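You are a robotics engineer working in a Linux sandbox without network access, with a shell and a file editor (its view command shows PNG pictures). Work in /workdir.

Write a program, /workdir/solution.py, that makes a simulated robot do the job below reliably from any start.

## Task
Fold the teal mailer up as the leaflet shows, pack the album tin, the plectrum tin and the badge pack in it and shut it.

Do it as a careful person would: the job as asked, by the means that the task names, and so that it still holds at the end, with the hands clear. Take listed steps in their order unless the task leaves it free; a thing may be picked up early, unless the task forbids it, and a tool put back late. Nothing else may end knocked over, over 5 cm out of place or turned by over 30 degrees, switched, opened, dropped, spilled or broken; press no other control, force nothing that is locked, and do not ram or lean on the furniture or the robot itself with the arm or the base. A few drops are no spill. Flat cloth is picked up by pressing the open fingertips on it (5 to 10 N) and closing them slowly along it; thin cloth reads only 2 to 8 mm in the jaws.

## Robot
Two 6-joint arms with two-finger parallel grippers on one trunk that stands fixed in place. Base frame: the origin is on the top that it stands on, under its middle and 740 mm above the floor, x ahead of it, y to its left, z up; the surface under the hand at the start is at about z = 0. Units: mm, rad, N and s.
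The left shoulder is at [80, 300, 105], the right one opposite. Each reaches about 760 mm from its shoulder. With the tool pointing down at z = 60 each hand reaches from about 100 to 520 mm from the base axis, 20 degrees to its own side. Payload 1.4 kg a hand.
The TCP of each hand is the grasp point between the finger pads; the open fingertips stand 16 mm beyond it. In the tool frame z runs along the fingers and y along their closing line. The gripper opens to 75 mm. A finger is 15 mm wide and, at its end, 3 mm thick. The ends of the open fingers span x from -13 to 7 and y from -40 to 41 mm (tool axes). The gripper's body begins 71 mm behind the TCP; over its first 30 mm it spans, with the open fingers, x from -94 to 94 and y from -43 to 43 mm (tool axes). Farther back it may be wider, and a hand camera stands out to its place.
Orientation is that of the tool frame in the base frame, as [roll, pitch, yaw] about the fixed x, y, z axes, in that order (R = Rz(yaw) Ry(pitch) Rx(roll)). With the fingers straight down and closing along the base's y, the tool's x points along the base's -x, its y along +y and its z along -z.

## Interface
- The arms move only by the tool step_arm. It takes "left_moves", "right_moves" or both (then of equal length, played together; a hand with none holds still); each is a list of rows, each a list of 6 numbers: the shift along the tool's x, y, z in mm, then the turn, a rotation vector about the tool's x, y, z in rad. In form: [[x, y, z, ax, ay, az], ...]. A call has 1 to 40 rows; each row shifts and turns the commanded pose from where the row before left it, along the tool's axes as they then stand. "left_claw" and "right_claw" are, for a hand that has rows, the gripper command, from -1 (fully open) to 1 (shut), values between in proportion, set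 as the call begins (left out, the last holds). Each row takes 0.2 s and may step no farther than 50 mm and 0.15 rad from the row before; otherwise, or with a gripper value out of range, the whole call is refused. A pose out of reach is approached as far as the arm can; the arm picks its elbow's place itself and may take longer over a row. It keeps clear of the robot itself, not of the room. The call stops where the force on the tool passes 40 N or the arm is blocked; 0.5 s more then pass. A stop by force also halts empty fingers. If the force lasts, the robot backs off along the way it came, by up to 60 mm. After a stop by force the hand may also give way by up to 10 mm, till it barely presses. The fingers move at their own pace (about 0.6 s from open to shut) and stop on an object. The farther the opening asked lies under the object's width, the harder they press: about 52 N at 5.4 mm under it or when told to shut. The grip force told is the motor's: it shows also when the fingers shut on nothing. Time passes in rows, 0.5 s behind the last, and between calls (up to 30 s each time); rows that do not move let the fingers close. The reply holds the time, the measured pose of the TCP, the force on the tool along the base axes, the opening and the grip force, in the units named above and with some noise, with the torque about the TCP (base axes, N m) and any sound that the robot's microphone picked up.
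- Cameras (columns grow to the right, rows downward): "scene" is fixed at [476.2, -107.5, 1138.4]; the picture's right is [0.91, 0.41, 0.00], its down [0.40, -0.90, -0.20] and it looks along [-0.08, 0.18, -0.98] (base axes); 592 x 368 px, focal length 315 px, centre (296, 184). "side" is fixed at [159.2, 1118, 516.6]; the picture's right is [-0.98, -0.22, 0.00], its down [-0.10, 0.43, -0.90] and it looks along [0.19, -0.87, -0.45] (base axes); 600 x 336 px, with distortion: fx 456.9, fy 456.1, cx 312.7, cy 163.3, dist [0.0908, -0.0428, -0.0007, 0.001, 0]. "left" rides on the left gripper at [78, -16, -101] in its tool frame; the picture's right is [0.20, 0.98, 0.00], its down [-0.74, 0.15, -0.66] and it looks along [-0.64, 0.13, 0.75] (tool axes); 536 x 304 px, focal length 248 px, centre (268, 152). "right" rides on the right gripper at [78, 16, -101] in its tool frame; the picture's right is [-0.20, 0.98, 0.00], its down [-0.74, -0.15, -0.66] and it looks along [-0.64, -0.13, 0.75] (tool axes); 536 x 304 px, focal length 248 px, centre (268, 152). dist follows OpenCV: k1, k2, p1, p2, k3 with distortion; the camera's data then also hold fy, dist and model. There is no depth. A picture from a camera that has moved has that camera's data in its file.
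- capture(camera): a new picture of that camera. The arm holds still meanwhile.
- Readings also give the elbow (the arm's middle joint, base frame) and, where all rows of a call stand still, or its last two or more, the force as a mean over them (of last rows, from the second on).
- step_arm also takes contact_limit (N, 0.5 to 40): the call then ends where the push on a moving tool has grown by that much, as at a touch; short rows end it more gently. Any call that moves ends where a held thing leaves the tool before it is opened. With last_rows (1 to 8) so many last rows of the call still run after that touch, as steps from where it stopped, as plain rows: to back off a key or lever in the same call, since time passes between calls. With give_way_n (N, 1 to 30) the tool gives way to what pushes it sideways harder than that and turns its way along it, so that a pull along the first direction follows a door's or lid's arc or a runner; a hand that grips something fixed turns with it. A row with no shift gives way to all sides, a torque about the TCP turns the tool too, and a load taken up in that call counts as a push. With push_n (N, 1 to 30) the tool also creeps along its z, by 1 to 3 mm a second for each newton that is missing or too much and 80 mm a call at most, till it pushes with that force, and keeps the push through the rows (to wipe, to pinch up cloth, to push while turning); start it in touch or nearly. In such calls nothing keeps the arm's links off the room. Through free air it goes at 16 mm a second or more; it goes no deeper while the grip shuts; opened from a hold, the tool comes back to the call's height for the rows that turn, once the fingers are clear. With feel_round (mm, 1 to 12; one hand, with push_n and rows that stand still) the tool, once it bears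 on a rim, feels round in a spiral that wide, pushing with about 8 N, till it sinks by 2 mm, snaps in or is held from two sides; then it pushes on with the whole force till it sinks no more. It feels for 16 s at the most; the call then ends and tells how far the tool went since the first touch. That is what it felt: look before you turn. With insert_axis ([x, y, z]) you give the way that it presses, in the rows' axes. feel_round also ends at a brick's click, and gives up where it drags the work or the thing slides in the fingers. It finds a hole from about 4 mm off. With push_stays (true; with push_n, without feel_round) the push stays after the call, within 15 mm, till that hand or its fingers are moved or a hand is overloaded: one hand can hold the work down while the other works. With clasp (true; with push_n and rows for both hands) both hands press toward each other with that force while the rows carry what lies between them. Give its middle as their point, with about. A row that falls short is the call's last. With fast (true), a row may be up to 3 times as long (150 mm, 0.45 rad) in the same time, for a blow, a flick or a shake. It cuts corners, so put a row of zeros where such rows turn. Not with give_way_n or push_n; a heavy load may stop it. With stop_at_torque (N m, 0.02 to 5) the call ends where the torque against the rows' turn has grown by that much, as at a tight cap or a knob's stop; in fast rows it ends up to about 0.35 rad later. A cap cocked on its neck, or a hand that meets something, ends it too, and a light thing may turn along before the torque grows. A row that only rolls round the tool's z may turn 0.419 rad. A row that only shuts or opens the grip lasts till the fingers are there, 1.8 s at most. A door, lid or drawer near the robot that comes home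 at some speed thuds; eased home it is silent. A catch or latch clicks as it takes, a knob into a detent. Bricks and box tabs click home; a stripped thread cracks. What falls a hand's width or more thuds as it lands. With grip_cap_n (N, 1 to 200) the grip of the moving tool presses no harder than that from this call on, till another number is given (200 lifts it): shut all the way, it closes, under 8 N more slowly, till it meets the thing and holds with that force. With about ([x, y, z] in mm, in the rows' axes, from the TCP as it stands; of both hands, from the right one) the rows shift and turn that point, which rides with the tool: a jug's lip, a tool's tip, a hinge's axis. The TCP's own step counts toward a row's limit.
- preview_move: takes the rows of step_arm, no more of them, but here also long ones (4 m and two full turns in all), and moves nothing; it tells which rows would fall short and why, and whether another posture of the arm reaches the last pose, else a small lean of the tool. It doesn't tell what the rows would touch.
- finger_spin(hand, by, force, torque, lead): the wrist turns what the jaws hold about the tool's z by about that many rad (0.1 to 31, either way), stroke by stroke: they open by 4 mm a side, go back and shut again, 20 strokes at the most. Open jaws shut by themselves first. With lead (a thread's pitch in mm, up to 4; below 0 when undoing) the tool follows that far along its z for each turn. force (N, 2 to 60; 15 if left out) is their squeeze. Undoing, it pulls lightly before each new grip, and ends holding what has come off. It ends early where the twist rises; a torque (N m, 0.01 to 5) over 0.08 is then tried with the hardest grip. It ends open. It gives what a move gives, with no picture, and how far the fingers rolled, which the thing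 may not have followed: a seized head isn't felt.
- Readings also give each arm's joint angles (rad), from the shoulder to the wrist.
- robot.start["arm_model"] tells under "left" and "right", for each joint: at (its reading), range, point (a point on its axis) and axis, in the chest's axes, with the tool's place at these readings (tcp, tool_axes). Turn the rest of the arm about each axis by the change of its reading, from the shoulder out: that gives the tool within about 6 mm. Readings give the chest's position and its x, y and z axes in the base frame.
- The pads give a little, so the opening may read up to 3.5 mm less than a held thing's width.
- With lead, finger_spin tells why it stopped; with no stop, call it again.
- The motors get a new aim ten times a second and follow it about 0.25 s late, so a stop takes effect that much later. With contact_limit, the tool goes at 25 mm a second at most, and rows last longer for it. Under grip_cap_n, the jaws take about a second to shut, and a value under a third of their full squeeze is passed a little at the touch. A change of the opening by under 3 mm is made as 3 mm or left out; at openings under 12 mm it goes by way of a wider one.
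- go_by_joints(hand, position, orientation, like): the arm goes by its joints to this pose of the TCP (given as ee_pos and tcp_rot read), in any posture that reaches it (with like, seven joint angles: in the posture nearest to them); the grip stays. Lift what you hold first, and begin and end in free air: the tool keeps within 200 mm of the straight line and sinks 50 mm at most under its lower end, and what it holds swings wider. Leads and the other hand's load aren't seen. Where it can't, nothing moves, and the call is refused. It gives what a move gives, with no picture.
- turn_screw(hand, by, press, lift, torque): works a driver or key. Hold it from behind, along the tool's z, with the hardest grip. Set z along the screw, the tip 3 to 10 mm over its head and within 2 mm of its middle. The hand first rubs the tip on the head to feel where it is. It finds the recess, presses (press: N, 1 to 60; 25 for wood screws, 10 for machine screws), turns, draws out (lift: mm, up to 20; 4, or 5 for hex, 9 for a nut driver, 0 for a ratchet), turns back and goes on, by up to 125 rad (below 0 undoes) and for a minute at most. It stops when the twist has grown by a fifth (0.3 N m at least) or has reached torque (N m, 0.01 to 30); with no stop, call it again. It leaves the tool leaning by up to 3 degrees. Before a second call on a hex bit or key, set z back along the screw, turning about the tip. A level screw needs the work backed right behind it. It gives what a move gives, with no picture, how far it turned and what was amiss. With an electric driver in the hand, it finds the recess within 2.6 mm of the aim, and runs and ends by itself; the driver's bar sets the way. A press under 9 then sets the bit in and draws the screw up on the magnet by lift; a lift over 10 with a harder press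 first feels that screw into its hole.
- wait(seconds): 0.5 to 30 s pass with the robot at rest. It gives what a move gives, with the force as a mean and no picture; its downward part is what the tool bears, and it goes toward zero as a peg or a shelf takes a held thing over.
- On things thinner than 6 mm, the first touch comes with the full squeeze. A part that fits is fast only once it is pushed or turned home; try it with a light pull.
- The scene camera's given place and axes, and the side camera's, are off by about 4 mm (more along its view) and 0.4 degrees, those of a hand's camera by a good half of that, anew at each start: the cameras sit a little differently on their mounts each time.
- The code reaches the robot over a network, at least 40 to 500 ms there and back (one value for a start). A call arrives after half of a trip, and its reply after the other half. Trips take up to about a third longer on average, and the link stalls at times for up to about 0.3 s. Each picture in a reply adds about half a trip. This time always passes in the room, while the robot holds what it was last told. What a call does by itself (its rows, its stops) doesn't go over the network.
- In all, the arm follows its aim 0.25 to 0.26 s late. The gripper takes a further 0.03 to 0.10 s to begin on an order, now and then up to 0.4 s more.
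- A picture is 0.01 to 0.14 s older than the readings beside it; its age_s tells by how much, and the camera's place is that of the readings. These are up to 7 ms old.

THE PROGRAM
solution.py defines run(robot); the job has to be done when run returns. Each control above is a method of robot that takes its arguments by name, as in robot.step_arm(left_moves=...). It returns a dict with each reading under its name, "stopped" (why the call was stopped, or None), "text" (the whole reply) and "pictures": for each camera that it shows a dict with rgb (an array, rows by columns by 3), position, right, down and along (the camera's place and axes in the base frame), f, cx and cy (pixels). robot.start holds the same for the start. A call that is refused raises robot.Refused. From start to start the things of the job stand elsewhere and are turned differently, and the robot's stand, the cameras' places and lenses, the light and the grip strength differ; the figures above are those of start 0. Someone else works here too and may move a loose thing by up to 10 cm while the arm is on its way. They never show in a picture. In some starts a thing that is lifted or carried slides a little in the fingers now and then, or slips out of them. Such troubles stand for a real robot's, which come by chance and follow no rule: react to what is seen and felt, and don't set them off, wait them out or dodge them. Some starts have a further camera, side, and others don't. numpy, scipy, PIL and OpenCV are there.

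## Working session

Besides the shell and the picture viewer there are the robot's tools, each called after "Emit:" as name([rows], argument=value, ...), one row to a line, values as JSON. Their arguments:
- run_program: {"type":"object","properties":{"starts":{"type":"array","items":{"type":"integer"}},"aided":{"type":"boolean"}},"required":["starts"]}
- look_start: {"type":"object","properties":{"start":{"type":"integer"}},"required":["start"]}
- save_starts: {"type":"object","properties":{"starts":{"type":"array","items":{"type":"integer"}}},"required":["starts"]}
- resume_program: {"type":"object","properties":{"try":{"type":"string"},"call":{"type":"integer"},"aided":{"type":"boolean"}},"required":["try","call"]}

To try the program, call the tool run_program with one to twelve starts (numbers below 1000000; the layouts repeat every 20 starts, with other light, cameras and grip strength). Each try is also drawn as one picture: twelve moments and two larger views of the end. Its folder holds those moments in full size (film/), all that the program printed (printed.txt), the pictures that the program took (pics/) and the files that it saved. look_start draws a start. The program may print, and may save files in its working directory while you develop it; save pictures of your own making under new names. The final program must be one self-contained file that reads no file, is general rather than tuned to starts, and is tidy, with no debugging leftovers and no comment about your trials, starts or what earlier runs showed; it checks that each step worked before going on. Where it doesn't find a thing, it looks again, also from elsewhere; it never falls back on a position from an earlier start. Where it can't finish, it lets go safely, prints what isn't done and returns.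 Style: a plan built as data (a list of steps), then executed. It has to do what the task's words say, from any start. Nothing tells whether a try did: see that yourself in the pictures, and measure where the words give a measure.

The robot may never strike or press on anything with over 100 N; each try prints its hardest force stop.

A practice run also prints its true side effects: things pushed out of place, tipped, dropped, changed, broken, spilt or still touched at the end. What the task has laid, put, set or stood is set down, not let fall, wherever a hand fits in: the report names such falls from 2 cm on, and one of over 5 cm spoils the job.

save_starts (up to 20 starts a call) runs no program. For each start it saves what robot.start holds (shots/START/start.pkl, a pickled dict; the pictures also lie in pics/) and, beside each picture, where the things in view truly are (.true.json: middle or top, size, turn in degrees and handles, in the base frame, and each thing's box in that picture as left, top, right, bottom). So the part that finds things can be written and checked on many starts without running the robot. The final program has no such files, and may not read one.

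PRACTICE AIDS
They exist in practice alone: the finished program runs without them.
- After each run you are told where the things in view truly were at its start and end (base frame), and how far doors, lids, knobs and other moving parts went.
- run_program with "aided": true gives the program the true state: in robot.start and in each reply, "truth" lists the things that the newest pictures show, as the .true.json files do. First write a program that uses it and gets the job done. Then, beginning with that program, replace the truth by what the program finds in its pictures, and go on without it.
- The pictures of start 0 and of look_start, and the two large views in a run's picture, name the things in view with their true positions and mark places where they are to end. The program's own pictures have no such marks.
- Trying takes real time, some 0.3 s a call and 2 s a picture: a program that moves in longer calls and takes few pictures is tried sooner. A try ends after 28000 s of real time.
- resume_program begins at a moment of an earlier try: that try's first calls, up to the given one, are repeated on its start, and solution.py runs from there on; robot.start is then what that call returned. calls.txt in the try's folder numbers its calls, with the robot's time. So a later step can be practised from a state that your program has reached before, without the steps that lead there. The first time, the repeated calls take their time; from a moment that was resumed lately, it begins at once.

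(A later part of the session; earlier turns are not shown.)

```bash
cd /workdir && ls && wc -l src/*.py core.py && cat solution.py && grep -n "def locate" -A60 src/f_steps.py
```

```text
L
P
V
__pycache__
build.py
core.py
dbg.py
dev.py
geo.py
kin.py
lib.py
model.py
ops.py
pics
runs
shots
solution.py
src
start0
tmp
tools.py
   201 src/a_geom.py
    98 src/b_arm.py
   244 src/c_view.py
   182 src/d_belief.py
   421 src/e_motion.py
   859 src/f_steps.py
    78 src/g_plan.py
  2083 core.py
  4166 total
import sys; sys.path.insert(0,'/workdir')
import dev
def run(robot): dev.go(robot,src='071_',tries=3,slips=True)
74:def locate(rig, name):
75-    """Finds a thing: from above, else with the right hand's camera from one place after another."""
76-    for place in (None, (230, -400, 180), (400, -400, 180), (400, -180, 180), (250, -180, 180), (250, -230, -100),
77-                  (300, 0, 200)):
78-        if place:
79-            x, y, bearing = place
80-            tall = max(abs(rig.angle('back')), abs(rig.angle('front'))) > 20
81-            rig.travel('right', Aim(vec(x, min(y, -260) if tall else y, 130), upright(bearing, 10)), OPEN)
82-        for camera in ('right', 'scene') if place else ('scene',):
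83-            if item := sight(rig, rig.picture(camera), name):
84-                return item
85-    raise Trouble(f'the {name} is not to be seen')
86-
87-
88-def raised(aim, height):
89-    return aim._replace(place=aim.place + height * Z)
90-
91-
92-def hovering(aim):
93-    """Drawn back from a grasp along the fingers, to where the hand's camera has all of the thing in view."""
94-    return aim._replace(place=aim.place + 8 * aim.axes[:, 0] + 88 * aim.axes[:, 2] / aim.axes[2, 2])
95-
96-
97-def best_grasp(rig, item, styles):
98-    """The grasp across the thing that is best reached and leaves most room: (worth, aim, opening)."""
99-    opening, grasps = min(item.kind.width + 20, OPEN), []
100-    clearance, arm = rig.room('right', opening, without=item.name, table=False), rig.belief.arm('right')
101-    for camera, (lean, shift) in itertools.product((item.yaw, item.yaw + 180), styles):
102-        aim = Aim(item.centre + rz(camera) @ vec(-shift - lean / 5, 0, -4), upright(camera, lean))
103-        q, miss = arm.posture(aim.place, aim.axes, TIP)
104-        above, miss_above = arm.solve(hovering(aim).place, aim.axes, q, point=TIP)
105-        worth = min(clearance(q), clearance(above), 6) + 60 * min(arm.margin(q), arm.margin(above), .15)
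106-        worth -= miss + miss_above + abs(lean - styles[0][0]) / 15 + abs(shift - styles[0][1]) / 8
107-        grasps.append((worth, aim, opening))
108-    return max(grasps, key=lambda grasp: grasp[0])
109-
110-
111-def draw_near(rig, item):
112-    """Hooks the fingertips behind a thing that lies out of reach and draws it toward the arm."""
113-    base = rig.hands['right'].arm.base
114-    way = unit((item.centre - base) * (1, 1, 0))
115-    behind_it = ((item.corners() - base) @ way).max() + 22
116-    bearing = np.degrees(np.arctan2(way[1], way[0]))
117-    axes = leaning(way, np.clip((behind_it - 440) / 4.7, 15, 46), bearing + 90)
118-    rig.travel('right', Aim(base + way * behind_it + 50 * Z, axes), 0)
119-    rig.move('right', [Aim(base + way * far + height * Z, axes) for far, height in (
120-        (behind_it, 4), (behind_it - 130, 4), (behind_it - 110, 60))])
121-
122-
123-def take_aim(rig, name, styles):
124-    """Brings the open hand over a thing on the table, and looks at it closely. Returns the grasp and its opening."""
125-    hand, item = rig.hands['right'], locate(rig, name)
126-    for count in range(6):
127-        worth, aim, _ = best_grasp(rig, item, styles)
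128-        if worth < 2 and apart(item.centre, hand.arm.base) > 400:
129-            draw_near(rig, item)
130-            item = locate(rig, name)
131-            continue
132-        rig.travel('right', hovering(aim), OPEN)
133-        view = rig.picture('right')
134-        seen = {each: sight(rig, view, each) for each in KINDS if each not in rig.packed}
```

```bash
cd /workdir && sed -n 1,75p src/f_steps.py && sed -n 123,330p src/f_steps.py
```

```text
# ---------------------------------------------------------------- getting ready

HUB = vec(0, 52, 0)            # the middle of the flat mailer, in its own frame
ROW = -420                     # the things wait in a row so far to the right
# Grasps as (lean of the hand, shift along the thing), the best first; the last keeps the hand clear of the lid.
ANY_GRASP = list(itertools.product((15, 25, 3, -10), (0, -14, 14)))
PACKING_GRASP = [(25, -14)]
TCP = np.zeros(3)


def require(condition, complaint):
    if not condition:
        raise Trouble(complaint)


def find_mailer(rig):
    for hand in HANDS:
        rig.go_home(hand)
    for out in (None, 215, 330):
        for hand in HANDS if out else ():
            rig.travel(hand, Aim(vec(out, -560 * SIDE[hand], 130), upright(180 - 55 * SIDE[hand], 15)))
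        view = rig.picture('scene')
        rig.belief.search(view, 260, 180)
        if rig.belief.absorb([view], None):
            rig.items = {name: item for name in KINDS if (item := spot(view, name))}
            return
    raise Trouble('the mailer is not to be seen')


def calibrate(rig, pictures):
    """Each hand pictures the flat mailer from several sides, which shows how its readings are off."""
    for hand in HANDS:
        fitted = 0
        for _ in range(pictures):
            origin, R = rig.frame()
            rig.vantage(hand, origin + R @ HUB + (*rig.dice.uniform(-90, 90, 2), 0), Belief.PARTS[hand], 45)
            rig.belief.loosen(0)
            fitted += rig.belief.absorb([rig.picture(hand)], None) or rig.glance(hand)
        rig.go_home(hand)
        require(fitted >= pictures - 1, f'the {hand} camera does not make out the mailer')


def survey(rig):
    """Looks for the table's far edge, where a wall may begin, unless the scene camera has shown it."""
    for y in (-250, -120):
        if rig.far is None:
            rig.travel('right', Aim(vec(440, y, 190), upright(180, 40)))
            rig.bound(rig.picture('right'))
    rig.far = rig.far or SHORT_TABLE


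# ---------------------------------------------------------------- handling the three things

def in_box(rig, item):
    return rig.angle('front') > 60 and (np.abs(rig.local(item.centre)[:2]) < (90, 62)).all()


def stack_height(rig):
    return CARD + THICK * len(rig.packed)


def sight(rig, view, name):
    """Notes where the view shows a thing: on the table, or fallen into the box."""
    item = spot(view, name)
    if item and in_box(rig, item):
        item = spot(view, name, stack_height(rig))
    if item:
        rig.items[name] = item
    return item


def locate(rig, name):
    """Finds a thing: from above, else with the right hand's camera from one place after another."""
def take_aim(rig, name, styles):
    """Brings the open hand over a thing on the table, and looks at it closely. Returns the grasp and its opening."""
    hand, item = rig.hands['right'], locate(rig, name)
    for count in range(6):
        worth, aim, _ = best_grasp(rig, item, styles)
        if worth < 2 and apart(item.centre, hand.arm.base) > 400:
            draw_near(rig, item)
            item = locate(rig, name)
            continue
        rig.travel('right', hovering(aim), OPEN)
        view = rig.picture('right')
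        seen = {each: sight(rig, view, each) for each in KINDS if each not in rig.packed}
        item = seen[name] or (item if count % 2 or in_box(rig, item) else locate(rig, name))
        _, aim, opening = best_grasp(rig, item, styles)
        axes = rig.belief.arm('right').pose(hand.q)[1]
        if apart(rig.tip('right'), hovering(aim).place) < 30 and np.linalg.norm(rotvec(axes.T @ aim.axes)) < .35:
            return aim, opening
    raise Trouble(f'the {name} does not stay put')


def holds(rig, name):
    return -6 < rig.width('right') - KINDS[name].width < 3


def pick(rig, name, styles):
    """Takes a thing up. Returns where it lay."""
    hand = rig.hands['right']
    for _ in range(3):
        aim, opening = take_aim(rig, name, styles)
        rig.move('right', [raised(aim, 40), aim], opening=opening)
        if rig.tip('right')[2] < aim.place[2] + 6:
            rig.grip('right', 0)
            if holds(rig, name):
                break
            rig.grip('right', opening)
        rig.move('right', [raised(aim, 70)])
        rig.inspect('right')
    else:
        raise Trouble(f'the {name} does not get between the fingers')
    item, (p, R) = rig.items.pop(name), rig.belief.arm('right').pose(hand.read_joints(rig.readings))
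    centre, axes = (item.centre - p) @ R * (1, 0, 1), R.T @ rz(np.degrees(np.arctan2(aim.axes[1, 0], aim.axes[0, 0])))
    balls = [(*(centre + axes @ (x * (item.kind.length - 16), y * (item.kind.width - 16), 0)), 10)
             for x in np.linspace(-.5, .5, 5) for y in (-.5, 0, .5)]
    hand.item, hand.opening = Held(name, centre, axes, np.array(balls)), item.kind.width
    rig.move('right', [raised(aim, 42)])
    return item


def still_held(rig):
    name = rig.hands['right'].item.name
    if not holds(rig, name):
        raise Slip(f'the {name} slipped out of the fingers')


def set_down(rig, aims, slack=12):
    """Lowers the held thing through the aims. Lets go if it gets down to within slack, and tells whether it did."""
    held = rig.hands['right'].item
    still_held(rig)
    rig.move('right', aims, step=12)
    still_held(rig)
    if rig.tip('right', held.centre)[2] < aims[-1].place[2] + slack:
        rig.grip('right', KINDS[held.name].width + 12)
        rig.hands['right'].item = None
    return not rig.hands['right'].item


def row_places(rig, kind, blocked):
    """Places in the row from its far end on, those first that leave such a thing and the fingers most room."""
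    view = rig.picture('scene')
    for name in list(rig.items):
        sight(rig, view, name)
    others = Solids([item.slab() for item in rig.items.values()] + rig.fixtures)
    spread = [(x * kind.length, y * kind.width, 0) for x in np.linspace(-.5, .5, 9) for y in np.linspace(-.5, .5, 5)]
    spread += [(x, side * (kind.width / 2 + 6), 0) for x in (-14, 0, 14) for side in (-1, 1)]

    def gap(place):
        return min(others.distance(place + spread).min(), 18, *(apart(place, each) / 5 for each in blocked))
    return sorted((vec(x, y, THICK / 2 + 1) for y in (ROW, ROW - 25, ROW + 20)
                   for x in np.arange(min(490, rig.far - 120), 225, -10)), key=gap, reverse=True)


def put_in_row(rig):
    """Sets the held thing down in the row. If it touches too early in a second place too, it hangs low
    in the fingers and is down all the same."""
    held, blocked = rig.hands['right'].item, []
    for slack in (12, 32, 45):
        aims = [Aim(place, rz(180) @ held.axes.T, held.centre) for place in row_places(rig, KINDS[held.name], blocked)]
        aim = next((aim for aim in aims if rig.posture('right', aim)[1] < 10), aims[0])
        rig.travel('right', raised(aim, 26 + slack))
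        if set_down(rig, [raised(aim, 12), aim], slack):
            rig.move('right', [raised(aim, 30), hovering(aim)], step=25)
            return sight(rig, rig.picture('right'), held.name) or locate(rig, held.name)
        rig.move('right', [raised(aim, 60)])
        blocked.append(aim.place)
    raise Trouble(f'the {held.name} does not get down to the table')


def clear_table(rig):
    """Lays the things in a row at the right, where the mailer won't sweep."""
    for name in KINDS:
        if name not in rig.items:
            locate(rig, name)
    for _ in range(len(KINDS) + 3):
        astray = [item for item in rig.items.values() if item.centre[1] > ROW + 30]
        if not astray:
            return
        pick(rig, max(astray, key=lambda item: best_grasp(rig, item, ANY_GRASP)[0]).name, ANY_GRASP)
        put_in_row(rig)
    raise Trouble('the things are still in the way')


def pack(rig, name):
    """Sets a thing down on those that are in the box already, toward the back: the tuck flap needs the front.
    One that lies where the hand cannot take it as packing needs is first laid back in the row."""
    rig.go_home('left')
    rig.inspect('right', slip=1)
    item = locate(rig, name)
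    if best_grasp(rig, item, PACKING_GRASP)[0] < 9 and not in_box(rig, item):
        pick(rig, name, ANY_GRASP)
        put_in_row(rig)
    item = pick(rig, name, PACKING_GRASP)
    held, height = rig.hands['right'].item, stack_height(rig) + THICK / 2

    def over(y, z, x=0):
        return (x, y, z), rz(-90) @ held.axes.T, held.centre
    if in_box(rig, item):
        rig.move('right', [rig.at(*over(y, z)) for y, z in ((4, 95), (-26, 120))])
    else:
        rig.travel('right', rig.at(*over(0, 118, 200)))
    rig.approach('right', None, *over(-30, 120))
    way = (-2, 95), (3, 70), (5, height + 14), (9, height + 3), (13, height + 1), (13, height)
    if not set_down(rig, [rig.at(*over(y, z)) for y, z in way]):
        raise Slip(f'the {name} does not get down into the box')
    rig.move('right', [rig.at(*over(y, z)) for y, z in ((11, 70), (4, 95), (-26, 120))])
    item = sight(rig, rig.picture('right'), name) or sight(rig, rig.picture('scene'), name)
    require(not item or in_box(rig, item), f'the {name} lies outside the box')
    rig.items.pop(name, None)
    rig.packed.append(name)


# ---------------------------------------------------------------- sliding the flat mailer

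# Pairs of places on the flat mailer's outline for two fingertips, each as (x, y, and the way out of it), after
# how unsure the hold is: inner corners cage the mailer, plain edges hold it by friction.
PAIRS = [(0, (148, 59, 1, 1), (-148, -59, -1, -1)), (0, (81, 241, .8, .6), (-148, -59, -1, -1)),
         (60, (50, 313, 0, 1), (50, -131.5, 0, -1)), (60, (249, 10, 1, 0), (-249, 10, -1, 0)),
         (100, (81, 241, .8, .6), (-50, -131.5, 0, -1)), (100, (148, -59, 1, -1), (-50, 313, 0, 1)),
         (110, (81, 241, .8, .6), (50, -131.5, 0, -1))]
CLASPS = [(doubt, [(vec(s * x, y, 0), unit([s * out_x, out_y, 0])) for x, y, out_x, out_y in pair[::order]])
          for doubt, *pair in PAIRS for s in (1, -1) for order in (1, -1)]


def workplace(rig):
    """Where the middle of the flat mailer can turn clear of the trunk, the leaflet and the wall."""
    return vec(min(342, rig.far - 250), -55, 0)


def course(rig, point, turn):
    """The way of a point of the mailer as it goes to the workplace with this turn.
    Where the trunk is in the way, it goes ahead first and sideways later."""
    origin, R = rig.frame()
    hub, goal, card = origin + R @ HUB, workplace(rig), Solids(rig.belief.mailer().slabs)
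    shares = np.linspace(0, 1, max(3, int(abs(turn) / 5), int(apart(hub, goal) / 12)) + 1)
    shifts = max(((goal - hub) * shares[:, None] ** (1, lag, 1) for lag in (1, 2, 3, 5)),
                 key=lambda shifts: min(card.distance(-shifts).min(), 50))
    return hub + shifts + [rz(turn * share) @ R @ (point - HUB) for share in shares]


def attitude(rig, hand, way, pushing):
    """How awkward it is to push along a way on the table, and the hand's axes for it. The hand leans out when far,
    and so that the fingers' slanted side does not ride up on the card; if need be it turns its camera aside."""
    arm, clearance = rig.belief.arm(hand), rig.room(hand, 0, table=False)
    reach, middle = apart(way, arm.base), unit((way[len(way) // 2] - arm.base) * (1, 1, 0))
    lean = min(14 + 13 * middle @ unit(pushing[len(way) // 2]), np.interp(reach.min(), [160, 280], [2, 27]))
    best = np.inf, None
    for aside in (0, 35, -35, 70, -70):
        cost = abs(aside) / 7 + max(reach.max() - 450, 0) / 2
        if cost < best[0]:
            camera = np.degrees(np.arctan2(middle[1], middle[0])) + 180 + SIDE[hand] * aside
            axes = leaning(middle, max(lean, (reach.max() - 395) / 4.5), camera)
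            found = [arm.posture(place, axes, TIP) for place in way[[0, len(way) // 2, -1]]]
            cost += max(10 * miss + np.interp(clearance(q), [-2, 4, 14], [500, 100, 0])
                        + 500 * max(.2 - arm.margin(q), 0) for q, miss in found)
            best = min(best, (cost, axes), key=lambda choice: choice[0])
    return best


def plan_stroke(rig, turns, failed):
    """The clasp, the turn and the hands' axes that gain most for the least strain. It counts against a clasp
    if the mailer has to go a way that neither finger can push it."""
    best, shift = (np.inf, None), rig.local(workplace(rig)) - HUB
    for turn, (doubt, clasp) in itertools.product(sorted(turns, key=abs, reverse=True), CLASPS):
        ways = [course(rig, corner + 20 * out, turn) for corner, out in clasp]
        cost, axes = doubt - abs(turn) + 2 * max(110 - (ways[0] - ways[1])[:, 1].min(), 0), {}
        cost += 40 * sum(each is clasp for each in failed)
        cost += np.abs(shift) @ np.all([out * shift >= 0 for _, out in clasp], 0)
        for hand, way, other in zip(HANDS, ways, ways[::-1]):
            if cost < min(best[0], 400):
                strain, axes[hand] = attitude(rig, hand, way, other - way)
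                cost += strain
        if cost < min(best[0], 400):
            best = cost, (clasp, turn, axes)
    require(best[1], 'the hands cannot get at the mailer')
    return best[1]


def stroke(rig, clasp, turn, axes):
    """Cages the mailer between two fingertips that bear lightly on the table, and slides it."""
```

```bash
cd /workdir && cat src/g_plan.py && cat src/c_view.py | sed -n 120,244p
```

```text
# ---------------------------------------------------------------- the plan

PLAN = [
    ('find the mailer', find_mailer),
    ('line the cameras up', calibrate, 3),
    ('find the far edge of the table', survey),
    ('lay the things aside', clear_table),
    ('slide the mailer into place', slide),
    ('line the cameras up there', calibrate, 4),
    ('lift the edge of the tuck flap', lift_tuck),
    ('fold up the front wall', fold_front),
    ('fold up the back wall', fold_back),
    ('turn the box', turn_box),
    ('fold in the left back ear', fold_ear, 'left', 'back ear'),
    ('fold in the left front ear', fold_ear, 'left', 'front ear'),
    ('fold in the right back ear', fold_ear, 'right', 'back ear'),
    ('fold in the right front ear', fold_ear, 'right', 'front ear'),
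    ('roll the right wall', fold_side, 'right'),
    ('roll the left wall', fold_side, 'left'),
    ('pack the album tin', pack, 'album tin'),
    ('pack the plectrum tin', pack, 'plectrum tin'),
    ('pack the badge pack', pack, 'badge pack'),
    ('fold the left wing', fold_left_wing),
    ('fold the right wing', fold_right_wing),
    ('tuck the flap in', tuck_in),
    ('shut the lid', shut_lid),
    ('take the hands away', clear_hands),
]
TRIES = 3


def recover(rig):
    """Frees the hands after a mishap, in two rounds, since one may be in the other's way.
    The left one keeps the lid, which it could not take hold of again. Then looks again for what was not seen."""
    for hand, own in [*rig.hands.items()] * 2:
        if own.item and not holds(rig, own.item.name):
            own.item = None
        if own.pinch != 'wing':
            with contextlib.suppress(Trouble):
                if own.pinch:
                    let_go(rig, hand)
                rig.back_out(hand)
                if own.item:
                    put_in_row(rig)
                rig.go_home(hand)
    require(not rig.hands['right'].item, 'the right hand cannot put down what it holds')
    if rig.unseen:
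        with contextlib.suppress(Trouble):
            rig.inspect(*rig.unseen)
        rig.unseen = None


def perform(rig, what, action, *arguments):
    """Tries a step a few times; a thing that slips out of the fingers is taken up again more often than that."""
    spent = 0
    while spent < TRIES:
        try:
            if spent:
                recover(rig)
            action(rig, *arguments)
            return True
        except Exception as trouble:
            print(f'Trying to {what}: {trouble}.')
            spent += .25 if isinstance(trouble, Slip) else 1
    return False


def run(robot):
    rig = Rig(robot)
    for index, step in enumerate(PLAN):
        if not perform(rig, *step):
            perform(rig, 'let go', recover)
            perform(rig, *PLAN[-1])
            print('Not done:', '; '.join(what for what, *_ in PLAN[index:-1]))
            return
    print('The mailer is folded, packed and shut.')
                face, count = R[:, 2] * np.sign((camera.place - t) @ R[:, 2]), len(panel.points)
                rows.append(np.c_[panel.points @ R.T + t + face * CARD / 2, panel.normals @ R.T,
                                  np.tile(face, (count, 1)), panel.cut, np.full(count, index)])
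        rows = np.vstack(rows)
        pixels, depth = camera.project(rows[:, :3])
        keep = (depth > 40) & (pixels > 4).all(1) & (pixels < camera.size - 5).all(1)
        keep[keep] = ~camera.hidden(rows[keep, :3])
        rows, pixels, depth = rows[keep], pixels[keep], depth[keep]
        points, outward, face = rows[:, :3], rows[:, 3:6], rows[:, 6:9]
        along = camera.project(points + np.cross(outward, face))[0] - pixels
        along /= np.linalg.norm(along, axis=1, keepdims=True) + 1e-9
        across = along[:, ::-1] * (1, -1)
        inward = ((camera.project(points - 25 * outward)[0] - pixels) * across).sum(1)
        across *= -np.sign(inward)[:, None]
        strip = np.maximum(((camera.project(points - CARD * face)[0] - pixels) * across).sum(1), 0)
        solids = Solids(mailer.slabs)

        def card_at(step):
            return solids.first_hit(camera.place, camera.rays(pixels + np.reshape(step, (-1, 1)) * across))
        seen = (card_at(-.3) > depth - 2.3) & (np.abs(card_at(-2.5) - depth) < 30) & (np.abs(inward) > 3)
        bare = np.isinf(card_at(strip + 1.5)) & np.isinf(card_at(strip + 4))
        keep = seen & (bare | (rows[:, 9] > 0) & (strip > 1.5))
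        self.points, self.panel, self.depth = points[keep], rows[keep, 10].astype(int), depth[keep]
        self.pixels, self.across, self.along = pixels[keep], across[keep], along[keep]
        self.noise = 2 * np.hypot(.6, .5 * camera.f / self.depth)

    def offsets(self, reach):
        """How many pixels farther out the nearest true edge lies at each point; inf where there is none."""
        if not len(self.pixels):
            return np.zeros(0)
        view, steps = self.camera, np.arange(-reach - 3, reach + 3.1, .5)
        line = self.pixels[:, None] + steps[:, None] * self.across[:, None]
        excess, teal = (np.mean([view.sample(image, line + k * self.along[:, None]) for k in (-1.5, 0, 1.5)], 0)
                        for image in (view.excess, view.teal))
        fall = np.zeros_like(excess)
        fall[:, 2:-2] = excess[:, :-4] - excess[:, 4:]
        before, here, after = fall[:, 5:-7], fall[:, 6:-6], fall[:, 7:-5]
        inside = np.maximum(teal[:, :-12], teal[:, 2:-10])
        outside = np.minimum(teal[:, 8:-4], teal[:, 10:-2])
        is_edge = (here >= before) & (here > after) & (here > 4) & (inside > TEAL) & (outside < .5 * inside)
        is_edge &= here > .25 * excess[:, 2:-10]
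        offsets = steps[6:-6] + .25 * (before - after) / np.minimum(before - 2 * here + after, -1e-6)
        offsets = np.where(is_edge, offsets, np.inf)
        return offsets[np.arange(len(offsets)), np.abs(offsets).argmin(1)]

    def gradients(self):
        """How the offsets shrink with the mailer's shift, turn and creases, and with the camera's shift and turn."""
        camera = self.camera
        local = np.c_[self.across, -(self.across * (self.pixels - camera.centre)).sum(1) / camera.f]
        pull = local @ camera.axes.T * (camera.f / self.depth)[:, None]
        moment = np.cross(self.points, pull)
        hinges = [(R @ panel.axis, R @ panel.crease + t) for panel, R, t in self.mailer.slabs[1:]]
        axes, points = np.array(hinges).transpose(1, 0, 2)
        creases = np.radians(moment @ axes.T - pull @ np.cross(axes, points).T) * SWUNG[self.panel]
        own = np.c_[pull, np.radians(moment - np.cross(self.mailer.place, pull)), creases]
        return own, -np.c_[pull, moment - np.cross(camera.place, pull)]


# ---------------------------------------------------------------- the things to pack

THICK = 16
Kind = namedtuple('Kind', 'length width hue spread saturation')
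KINDS = {'album tin': Kind(95, 56, 0, 14, .5), 'plectrum tin': Kind(75, 48, 44, 14, .58),
         'badge pack': Kind(70, 45, 214, 16, .36)}
TABLE = (vec(-40, -530), vec(740, 450))


class Item:
    def __init__(self, name, centre, yaw):
        self.name, self.kind, self.centre, self.yaw = name, KINDS[name], vec(*centre), yaw

    def slab(self):
        length, width = self.kind.length / 2, self.kind.width / 2
        return Slab(rect(-length, length, -width, width), THICK), rz(self.yaw), self.centre

    def corners(self):
        signs = np.array([(x, y, z) for x in (-.5, .5) for y in (-.5, .5) for z in (-.5, .5)])
        return signs * (self.kind.length, self.kind.width, THICK) @ rz(self.yaw).T + self.centre


def spot(view, name, rests_at=0, paleness=1):
    """The thing as this view shows it, lying flat at that height, or None. Glare may make it paler."""
    kind = KINDS[name]
    hue, saturation, value = cv2.split(cv2.cvtColor(cv2.blur(view.rgb, (2, 2), anchor=(0, 0)).astype(np.float32) / 255,
                                                    cv2.COLOR_RGB2HSV))
    mask = (np.abs(wrap(hue - kind.hue)) < kind.spread) & (saturation > kind.saturation / paleness)
    mask &= value > (.1 if paleness == 1 else .4)
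    lettering = 2 * int(np.clip(18 * view.f / view.place[2], 3, 7)) + 1
    mask = cv2.morphologyEx(mask.astype(np.uint8), cv2.MORPH_CLOSE, np.ones((lettering, lettering)))
    found = []
    for blob in cv2.findContours(mask, cv2.RETR_EXTERNAL, cv2.CHAIN_APPROX_SIMPLE)[0]:
        hull = cv2.convexHull(blob)[:, 0]
        flat = view.on_plane(hull + .5, rests_at + THICK * .7)[:, :2].astype(np.float32)
        middle, (along, across), yaw = cv2.minAreaRect(flat)
        if .4 < along * across / (kind.length * kind.width) < 2.2 and ((TABLE[0] < middle) & (middle < TABLE[1])).all():
            shape = cv2.fillConvexPoly(np.zeros_like(mask), hull, 1)
            if mask[shape > 0].mean() > .6:
                found += [fit_item(view, shape, name, vec(*middle, yaw + turn), rests_at) for turn in (0, 90)]
    overlap, item = max(found, key=lambda pair: pair[0], default=(0, None))
    if overlap > (.72 if paleness == 1 else .8):
        return item
    return spot(view, name, rests_at, 1.7) if paleness == 1 else None


def fit_item(view, shape, name, guess, rests_at):
    """Lays the thing's silhouette on a coloured shape, and tells what share of the two is common."""
    evidence = view.evidence(shape > 0)
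    evidence[(evidence < 0) & (cv2.dilate(shape, np.ones((3, 3))) > 0)] = -.3

    def item(pose):
        return Item(name, (*pose[:2], rests_at + THICK / 2), pose[2])

    def picture(pose):
        hull = view.outline(item(pose).corners()) - .5
        hull += (hull.mean(0) - hull) * .5 / np.abs(hull - hull.mean(0)).max(0)
        return evidence[cv2.fillConvexPoly(np.zeros_like(shape), (hull * 8).round().astype(np.int32), 1, shift=3) > 0]
    pose, score = guess, picture(guess).sum()
    for step in (6, 6, 4, 3, 2, 2, 1, 1):
        for change in np.vstack([np.eye(3), -np.eye(3)]) * step:
            trial = picture(pose + change).sum()
            if trial > score:
                pose, score = pose + change, trial
    under = picture(pose)
    unseen = (under == 0).sum() + 2 * max(cv2.contourArea(view.outline(item(pose).corners())) - len(under), 0)
    return (under > 0).sum() / (shape.sum() - under[under < 0].sum() + .3 * unseen), item(pose)
```

```bash
cd /workdir && sed -n 1,421p src/e_motion.py
```

```text
# ---------------------------------------------------------------- moving and looking

# The tool is to have these axes and its point (tool frame) is to be at place, pushing with push.
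Aim = namedtuple('Aim', 'place axes point push', defaults=(TIP, np.zeros(3)))
# A thing in the hand: its centre and axes in the tool frame, and balls that stand for it.
Held = namedtuple('Held', 'name centre axes balls')
CLEARANCE = 18
NEAR_ENOUGH = 45               # by so much the hand's far end may miss an aim
SHORT_TABLE = 586              # no more table than this is counted on before its far edge is seen


def fixtures(far):
    """The trunk, the wall at the table's far edge, the furniture behind the robot, and the corner of the leaflet."""
    trunk = Slab([(52 * cs(a)[0], 52 * cs(a)[1]) for a in range(0, 360, 45)], 2400)
    room = [rect(far + 4, 900, -900, 900), [(-70, -900), (-85, -250), (-150, 900), (-600, 0)],
            rect(-600, -46, -900, -390)]
    solids = [(slab, np.eye(3), np.zeros(3)) for slab in [trunk] + [Slab(outline, 2400) for outline in room]]
    for x, y in ((475, 185), (min(far - 200, 475), 355)):
        solids.append((Slab([(x, 0), (900, 0), (900, 285), (x + 140, 285)], 600), rx(90), (y + 300) * Y))
    return solids


def upright(camera, forward=0, sideways=0):
    """Fingers down with the camera toward that bearing, then pointed forward, away from the camera, and sideways."""
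    return rz(camera + 180) @ ry(180) @ rx(-sideways) @ ry(-forward)


def leaning(toward, tilt, camera):
    """Fingers down with the camera toward that bearing, then pointed by tilt toward a level direction."""
    return turned(np.cross(unit(toward), Z) * np.radians(tilt)) @ upright(camera)


def inward(hand, down, back, roll):
    """Fingers pointing at the mailer from the hand's side, and down and back by these angles.
    At roll 0 the camera is toward the mailer's front, at roll 90 it is below."""
    side = SIDE[hand]
    z = vec(-side * cs(down)[0] * cs(back)[0], cs(down)[0] * cs(back)[1], -cs(down)[1])
    x = vec(-side * cs(back)[1], -cs(back)[0], 0) * cs(roll)[0] + unit(z * z[2] - Z) * cs(roll)[1]
    return np.column_stack([x, np.cross(z, x), z])


class Hand:
    """One arm: what it was last told, and what it holds."""

    def __init__(self, name, start):
        self.name = name
        self.arm = Arm(start['arm_model'][name], vec(*start['chest position']))
        self.drift = np.zeros(6)          # the way each joint last went, -1 to 1
        self.opening, self.item, self.pinch = start[name + '_gripper_width'], None, None
        self.clicks = 0
        self.take_over(start)
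        self.adrift = False               # whether the robot's command may differ from the one reckoned here
        self.lens = Camera(name, start['pictures'][name])
        (p, R), (place, axes) = self.command, self.lens.told
        self.mount = (place - p) @ R, R.T @ axes
        self.trail = []                   # postures since it was last in free air

    def read_joints(self, readings):
        return np.array(readings[self.name + '_joint angles'])[JOINTS]

    def take_over(self, readings):
        """The robot has made the measured pose its command."""
        self.q, self.load = self.read_joints(readings), np.zeros(6)
        self.command = (np.array(readings[self.name + '_ee_pos'], float),
                        Rotation.from_euler('xyz', readings[self.name + '_tcp_rot']).as_matrix())

    def row(self, q, load, lead):
        """The next row for step_arm. The command goes beyond q by the load's due and, with lead, by the friction's."""
        self.drift = np.clip(self.drift + (q + load - self.q - self.load) / .004, -1, 1)
        self.q, self.load = q, load
        self.trail.append(q)
        beyond = q + load + lead * (FRICTION + BACKLASH) * self.drift
        (p0, R0), (p, R) = self.command, self.arm.pose(np.clip(beyond, *(self.arm.range + (.02, -.02)).T))
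        shift, turn = (p - p0) @ R0, rotvec(R0.T @ R)
        share = 1 / max(1, np.linalg.norm(shift) / 49, np.linalg.norm(turn) / .148)
        self.command = p0 + R0 @ shift * share, R0 @ turned(turn * share)
        self.sent.append((q, load, self.command))
        return (np.r_[shift, turn] * share).tolist()

    def rows(self, track, lead):
        self.sent = [(self.q, self.load, self.command)]
        return [self.row(q, load, lead) for q, load in track]

    def wind_back(self, row, text):
        """The call ended with this row; the reply's text tells by how much this hand fell short in it."""
        short = re.search(self.name + r' hand out of reach.*?short by ([\d.]+) mm and ([\d.]+) rad', text)
        (q0, load0, (p0, R0)), (q, load, (p, R)) = self.sent[row - 1:row + 1]
        turn, missing = rotvec(R0.T @ R), vec(*short.groups()) if short else np.zeros(2)
        done = np.maximum(1 - missing / (apart(p, p0) + .1, np.linalg.norm(turn) + .001), 0)
        self.q, self.load = q0 + (q - q0) * done.mean(), load0 + (load - load0) * done.mean()
        self.command = p0 + (p - p0) * done[0], R0 @ turned(turn * done[1])

    def balls(self, opening=None):
        """Balls for the hand, on the way to a coming opening too, and for what it carries."""
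        opening = self.opening if opening is None else opening
        balls = [hand_balls(self.name, width) for width in np.unique(np.linspace(self.opening, opening, 3))]
        return np.vstack(balls + ([self.item.balls] if self.item else []))


class Rig:
    """The robot with all that is known about its work."""

    def __init__(self, robot):
        self.robot, self.readings = robot, robot.start
        self.hands = {name: Hand(name, robot.start) for name in HANDS}
        self.belief = Belief({name: hand.arm for name, hand in self.hands.items()})
        self.items, self.packed = {}, []
        self.unseen = None                # the hand and the creases of an inspection that failed
        self.far, self.fixtures = None, fixtures(SHORT_TABLE)
        self.dice = np.random.default_rng(0)
        self.bound(self.stand(View('scene', robot.start['pictures']['scene']), {}))

    # ---- what is known

    def bound(self, view):
        """Notes the table's far edge, if the view shows it."""
        self.far = far_edge(view)
        self.fixtures = fixtures(self.far or SHORT_TABLE)

    def angle(self, crease):
        return self.belief.mean[self.belief.index(crease)]

    def frame(self):
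        return self.belief.mean[:3] * (1, 1, 0), rz(self.belief.mean[5])

    def at(self, place, axes, point=TIP, push=(0, 0, 0)):
        """An aim given in the mailer's frame."""
        origin, R = self.frame()
        return Aim(origin + R @ vec(*place), R @ axes, vec(*point), R @ vec(*push))

    def tip(self, hand, point=TIP):
        """Where a point of the tool is in the room."""
        p, R = self.belief.arm(hand).pose(self.hands[hand].read_joints(self.readings))
        return p + R @ point

    def local(self, place):
        origin, R = self.frame()
        return (place - origin) @ R

    def width(self, hand):
        return self.readings[hand + '_gripper_width']

    def balls(self, hand, q=None):
        q = self.hands[hand].read_joints(self.readings) if q is None else q
        return self.belief.arm(hand).balls(q, self.hands[hand].balls())

    def room(self, hand, opening=None, without=None, table=True):
        """A function that tells for a posture how far the arm is from everything.
        The other arm counts twice: where it truly is, and where the robot, which keeps clear of it, takes it to be."""
        arm, own, other = self.belief.arm(hand), self.hands[hand].balls(opening), self.hands[OTHER[hand]]
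        card = [slab for slab in self.belief.mailer().slabs if table or slab[1][2, 2] < .99]
        solids = Solids(card + [item.slab() for name, item in self.items.items() if name != without] + self.fixtures)
        (true, other_radii), (told, _) = self.balls(other.name), other.arm.balls(other.q + other.load, other.balls())

        def clearance(q):
            centres, radii = arm.balls(q, own)
            count, upper, both = len(own), slice(len(own), len(own) + 4), radii[:, None] + other_radii
            between = (cdist(centres, true) - both).min() - 5
            if between < 70:
                between = min(between, (cdist(self.hands[hand].arm.balls(q, own)[0], told) - both).min() - 12)
            return min(between, (solids.distance(centres) - radii).min(),
                       (centres[:, 2] - radii).min() if table else np.inf,
                       (cdist(centres[:count], centres[upper]) - radii[:count, None] - radii[upper]).min() - 5,
                       (apart(centres[:count], arm.base + 45 * Z) - radii[:count] - 60).min())
        return clearance

    # ---- moving

    def play(self, tracks, opening=None, cap=None, rest=0, lead=True):
        """Sends each hand's postures, given as (joint angles, allowance for the load).
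        It goes on, a few times, after a row that falls short or card that slides in the fingers."""
        count = max(map(len, tracks.values())) + rest
        tracks = {self.hands[hand]: (track + [track[-1]] * count)[:count] for hand, track in tracks.items()}
        options = {} if cap is None else {'grip_cap_n': cap}
        if opening is not None:
            for hand in tracks:
                options[hand.name + '_claw'], hand.opening = float(1 - 2 * min(opening, OPEN) / OPEN), opening
        first, patience = 0, 3
        while first < count:
            moves = {hand.name + '_moves': hand.rows(track[first:first + 40], lead) for hand, track in tracks.items()}
            self.readings = self.robot.step_arm(**moves, **options)
            text, stopped = self.readings['text'], self.readings['stopped']
            for hand in tracks:
                hand.clicks += sum(line.count('click') for line in text.splitlines() if line.startswith('heard'))
            if not stopped and 'out of reach' not in text:
                first += 40
                continue
            row, patience = re.search(r'row (\d+)', text), patience - 1
            for hand in tracks:
                hand.adrift = True
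                if row and not stopped:
                    hand.wind_back(int(row[1]), text)
                else:
                    hand.take_over(self.readings)
            if stopped and 'held thing' in stopped and any(hand.item for hand in tracks):
                raise Slip(stopped)
            if stopped and 'held thing' not in stopped:
                raise Bump(stopped)
            if not row or not patience or 'other arm' in text:
                raise Trouble(stopped or 'the arm fell short')
            first = min(first + int(row[1]), count - 1)

    def settle(self, hand):
        """In free air, tells the robot outright the pose that the rows were meant to add up to."""
        own = self.hands[hand]
        if own.adrift or np.abs(own.read_joints(self.readings) - own.q).max() > .04:
            with contextlib.suppress(self.robot.Refused):
                self.readings = self.robot.go_by_joints(
                    hand=hand, position=own.command[0].tolist(), like=list(self.readings[hand + '_joint angles']),
                    orientation=Rotation.from_matrix(own.command[1]).as_euler('xyz').tolist())
                own.adrift = False

    def track(self, hand, aims, step):
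        """Postures along straight lines through the aims."""
        arm, q, load, track = self.belief.arm(hand), self.hands[hand].q, self.hands[hand].load, []
        for aim in aims:
            (p0, R0), load0 = arm.pose(q), load
            q1, miss = arm.solve(aim.place, aim.axes, q, point=aim.point)
            if miss > NEAR_ENOUGH:
                raise Trouble(f'the {hand} hand cannot reach {aim.place.round()}')
            load = aim.push @ arm.jacobian(q1, aim.place)[:3] / 1000 / STIFFNESS
            (a, A), (b, B), (p1, R1) = arm.pose(q + load0), arm.pose(q1 + load), arm.pose(q1)
            count = int(max(apart(a, b) / step, np.linalg.norm(rotvec(A.T @ B)) / .12)) + 1
            turn = rotvec(R0.T @ R1)
            for share in np.arange(1, count + 1) / count:
                q = arm.solve(p0 + (p1 - p0) * share, R0 @ turned(turn * share), q)[0]
                track.append((q, load0 + (load - load0) * share))
        return track

    def move(self, hand, aims, step=15, **options):
        self.play({hand: self.track(hand, aims, step)}, **options)

    def move_both(self, aims, step=15, **options):
        self.play({hand: self.track(hand, aims[hand], step) for hand in HANDS}, **options)

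    def grip(self, hand, opening, cap=200, rows=3):
        self.play({hand: [(self.hands[hand].q, self.hands[hand].load)] * rows}, opening, cap)

    def posture(self, hand, aim):
        arm = self.belief.arm(hand)
        return min(arm.solve(aim.place, aim.axes, self.hands[hand].q, 15, aim.point),
                   arm.posture(aim.place, aim.axes, aim.point), key=lambda found: round(found[1]))

    def route(self, hand, goal, opening):
        """Postures that lead to the goal through free air: two random trees are grown till they meet, and the way
        through them is drawn taut. A thing is carried level and close to the straight way: these bounds widen
        as the search goes on."""
        clearance, arm, start = self.room(hand, opening), self.hands[hand].arm, self.hands[hand].q
        ends = [(q, clearance(q)) for q in (start, goal)]
        low, high = np.sort([arm.pose(start)[0], arm.pose(goal)[0]], 0) + [(0, -10, -40), (90, 10, 15)]

        def span(a, b):
            return np.linalg.norm((a - b) * LEVERS)

        def sound(q, slack):
            p, R = arm.pose(q)
            steady = np.r_[low - p, p - high].max() < slack and -R[2, 2] > cs(32 + slack / 4)[0]
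            return arm.margin(q) > .08 and abs(q[4] - np.pi / 2) < 1.3 and (steady or not self.hands[hand].item)

        def free(a, b, least=CLEARANCE):
            shares = self.dice.permutation(np.linspace(0, 1, int(span(a, b) / 12) + 2)[1:])
            return all(clearance(q) > min(least, *(room - 3 + .12 * span(q, end) for end, room in ends))
                       for q in a + shares[:, None] * (b - a))
        trees, path = ([[start]], [[goal]]), [start, goal] if free(start, goal) else None
        for count in range(6000):
            if path:
                break
            mine, theirs = trees[count % 2], trees[1 - count % 2]
            branch = mine[self.dice.integers(len(mine))]
            q = branch[-1] + self.dice.normal(size=6) * self.dice.uniform(10, 70) / LEVERS
            if sound(q, count / 25) and free(branch[-1], q):
                mine.append(branch + [q])
                nearest = min(theirs, key=lambda other: span(other[-1], q))
                if free(q, nearest[-1]):
                    path = (mine[-1] + nearest[::-1])[::1 if count % 2 == 0 else -1]
        if not path:
            raise Trouble(f'the {hand} hand finds no free way')
        short = [start]
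        while len(path) > 1:
            path = path[next(i for i in range(len(path) - 1, 0, -1) if i == 1 or free(path[0], path[i])):]
            short.append(path[0])
        for _, i, share in itertools.product(range(3), range(1, len(short) - 1), (.5, .25)):
            q = short[i] + share * ((short[i - 1] + short[i + 1]) / 2 - short[i])
            if free(short[i - 1], q, 1.5 * CLEARANCE) and free(q, short[i + 1], 1.5 * CLEARANCE):
                short[i] = q
        return short

    def make_room(self, hand, goal, opening=None):
        """Sends the other hand home if it is idle and this one would be cramped in that posture."""
        other = self.hands[OTHER[hand]]
        if self.room(hand, opening)(goal) < 4 and not (other.pinch or other.item or other.load.any()):
            self.go_home(other.name)

    def journey(self, hand, goal, opening=None):
        """Goes to a posture through free air."""
        self.make_room(hand, goal, opening)
        if self.room(hand, opening)(goal) < -4:
            raise Trouble(f'there is no room for the {hand} hand')
        arm, path, track = self.hands[hand].arm, self.route(hand, goal, opening), []
        for a, b in zip(path, path[1:]):
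            poses = [arm.pose(q) for q in np.linspace(a, b, 7)]
            pace = max(max(apart(p, p1) / 34, np.linalg.norm(rotvec(R.T @ R1)) / .13)
                       for (p, R), (p1, R1) in zip(poses, poses[1:]))
            track += [(q, np.zeros(6)) for q in np.linspace(a, b, int(6 * pace) + 2)[1:]]
            track += track[-1:]
        clearance = self.room(hand, opening)
        if opening not in (None, self.hands[hand].opening) and clearance(path[0]) < 8:
            clear = next((i for i, (q, _) in enumerate(track) if clearance(q) > 12), len(track) - 1)
            self.play({hand: track[:clear + 1]})
            track = track[clear:]
        self.play({hand: track}, opening)
        self.settle(hand)
        self.hands[hand].trail = [goal]

    def travel(self, hand, aim, opening=None):
        goal, miss = self.posture(hand, aim)
        if miss > NEAR_ENOUGH:
            raise Trouble(f'the {hand} hand cannot reach {aim.place.round()}')
        self.journey(hand, goal, opening)

    def go_home(self, hand):
        home = Aim(vec(265, -443 * SIDE[hand], 150), upright(180 - 35 * SIDE[hand], 10))
        self.travel(hand, home, None if self.hands[hand].item else OPEN)

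    def back_out(self, hand):
        """Goes back the way it came until it is clear."""
        trail, clearance, track = self.hands[hand].trail, self.room(hand), []
        if clearance(self.hands[hand].q) < 8 or self.hands[hand].load.any():
            nearest = min(range(len(trail)), key=lambda i: apart(trail[i], self.hands[hand].q) - i * 1e-4, default=-1)
            for q in trail[:nearest + 1][::-1]:
                track.append((q, np.zeros(6)))
                if clearance(q) > 12:
                    break
        if track:
            self.play({hand: track})

    # ---- looking

    def stand(self, camera, postures):
        """Tells a camera how the arms stand."""
        centres, radii = zip(*(self.balls(hand, postures.get(hand)) for hand in HANDS))
        camera.balls = np.vstack(centres), np.concatenate(radii)
        if camera.name in HANDS:
            hand = self.hands[camera.name]
            q = postures.get(camera.name, hand.read_joints(self.readings))
            camera.joints = q, q - BACKLASH * hand.drift
        self.belief.aim(camera, self.belief.mean)
        return camera

    def picture(self, name):
        return self.stand(View(name, self.robot.capture(camera=name)['pictures'][name]), {})

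    def vantage(self, hand, target, wanted, clear=25):
        """Goes to where the hand's camera will tell most about the wanted entries of the belief, if it can."""
        own, arm, clearance, choices = self.hands[hand], self.belief.arm(hand), self.room(hand), []
        balls, homeward = own.balls(), np.degrees(np.arctan2(*(arm.base - target)[1::-1]))
        for _ in range(400):
            R = upright(homeward + self.dice.uniform(-100, 100), self.dice.uniform(-20, 55), self.dice.uniform(-30, 30))
            sight = R @ own.mount[1] @ unit([self.dice.uniform(-.5, .5), self.dice.uniform(-.45, -.1), 1])
            place = target - sight * self.dice.uniform(170, 360) - R @ own.mount[0]
            if (place[2] + balls[:, :3] @ R[2] - balls[:, 3]).min() < clear or apart(place, arm.base) > 640:
                continue
            q, miss = arm.posture(place, R)
            if miss < 1 and arm.margin(q) > .2 and abs(q[4] - np.pi / 2) < 1.2 and clearance(q) > clear:
                camera, (p, R) = copy.copy(own.lens), own.arm.pose(q)
                camera.told = p + R @ own.mount[0], R @ own.mount[1]
                gain = self.belief.gain(self.stand(camera, {hand: q}), wanted)
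                choices.append((gain - np.linalg.norm((q - own.q) * LEVERS) / 1000, q))
                if len(choices) == 20:
                    break
        if choices:
            self.journey(hand, max(choices, key=lambda choice: choice[0])[1])
        return bool(choices)

    def glance(self, hand, watch=None):
        """Looks from where the hand is and from above. Seeks the mailer anew if it is not where it was."""
        views = [self.picture(hand), self.picture('scene')]
        if self.belief.absorb(views, watch):
            return True
        before = self.belief.mean.copy(), self.belief.cov.copy()
        self.belief.search(views[1], 130, 42)
        if self.belief.absorb(views, watch):
            return True
        self.belief.mean, self.belief.cov = before
        return False

    def inspect(self, hand, watch=None, slip=3, also=None):
        """Finds the mailer and the angles of the watched creases, within the range given for each.
        An angle that is not as expected has to be seen twice. The creases in also, and those that don't fit
        the pictures, are watched as well, but not insisted on."""
        belief, needed, fitted = self.belief, set(watch or ()), False
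        watch, guesses = (watch or {}) | (also or {}), {crease: [self.angle(crease)] for crease in CREASES}
        belief.loosen(slip)
        for count in range(6):
            belief.expect({crease: guesses[crease][-1] for crease in watch}, 10)
            panels = [belief.mailer().slabs[list(PANELS).index(name)] for name in watch or ['floor']]
            target = np.mean([R @ panel.corners.mean(0) + t for panel, R, t in panels], 0)
            if not count or self.vantage(hand, target, [0, 1, 5] + [belief.index(crease) for crease in watch]):
                fitted = self.glance(hand, watch)
                for crease in filter(belief.sure_of, list(watch) if fitted else ()):
                    if np.abs(np.subtract(guesses[crease], self.angle(crease))).min() < 9:
                        del watch[crease]
                    guesses[crease].append(self.angle(crease))
                for crease in belief.misfits() if count < 3 else ():
                    watch.setdefault(crease, (max(self.angle(crease) - 90, -50), min(self.angle(crease) + 40, 120)))
            if fitted and not (watch if count < 3 else needed & set(watch)):
                return belief.expect({crease: guesses[crease][-1] for crease in watch}, 6)
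        self.unseen = hand, {crease: watch[crease] for crease in needed & set(watch)}
        raise Trouble('the cameras do not make out the ' + ' and the '.join(self.unseen[1] or ['mailer']))

    def approach(self, hand, opening, *where):
        """Travels to a pose in the mailer's frame and makes sure that the mailer is still there."""
        for _ in range(3):
            aim = self.at(*where)
            self.travel(hand, aim, opening)
            self.inspect(hand, slip=1)
            if apart(self.tip(hand, aim.point), self.at(*where).place) < 12:
                return
        raise Trouble('the mailer does not stay put')
```

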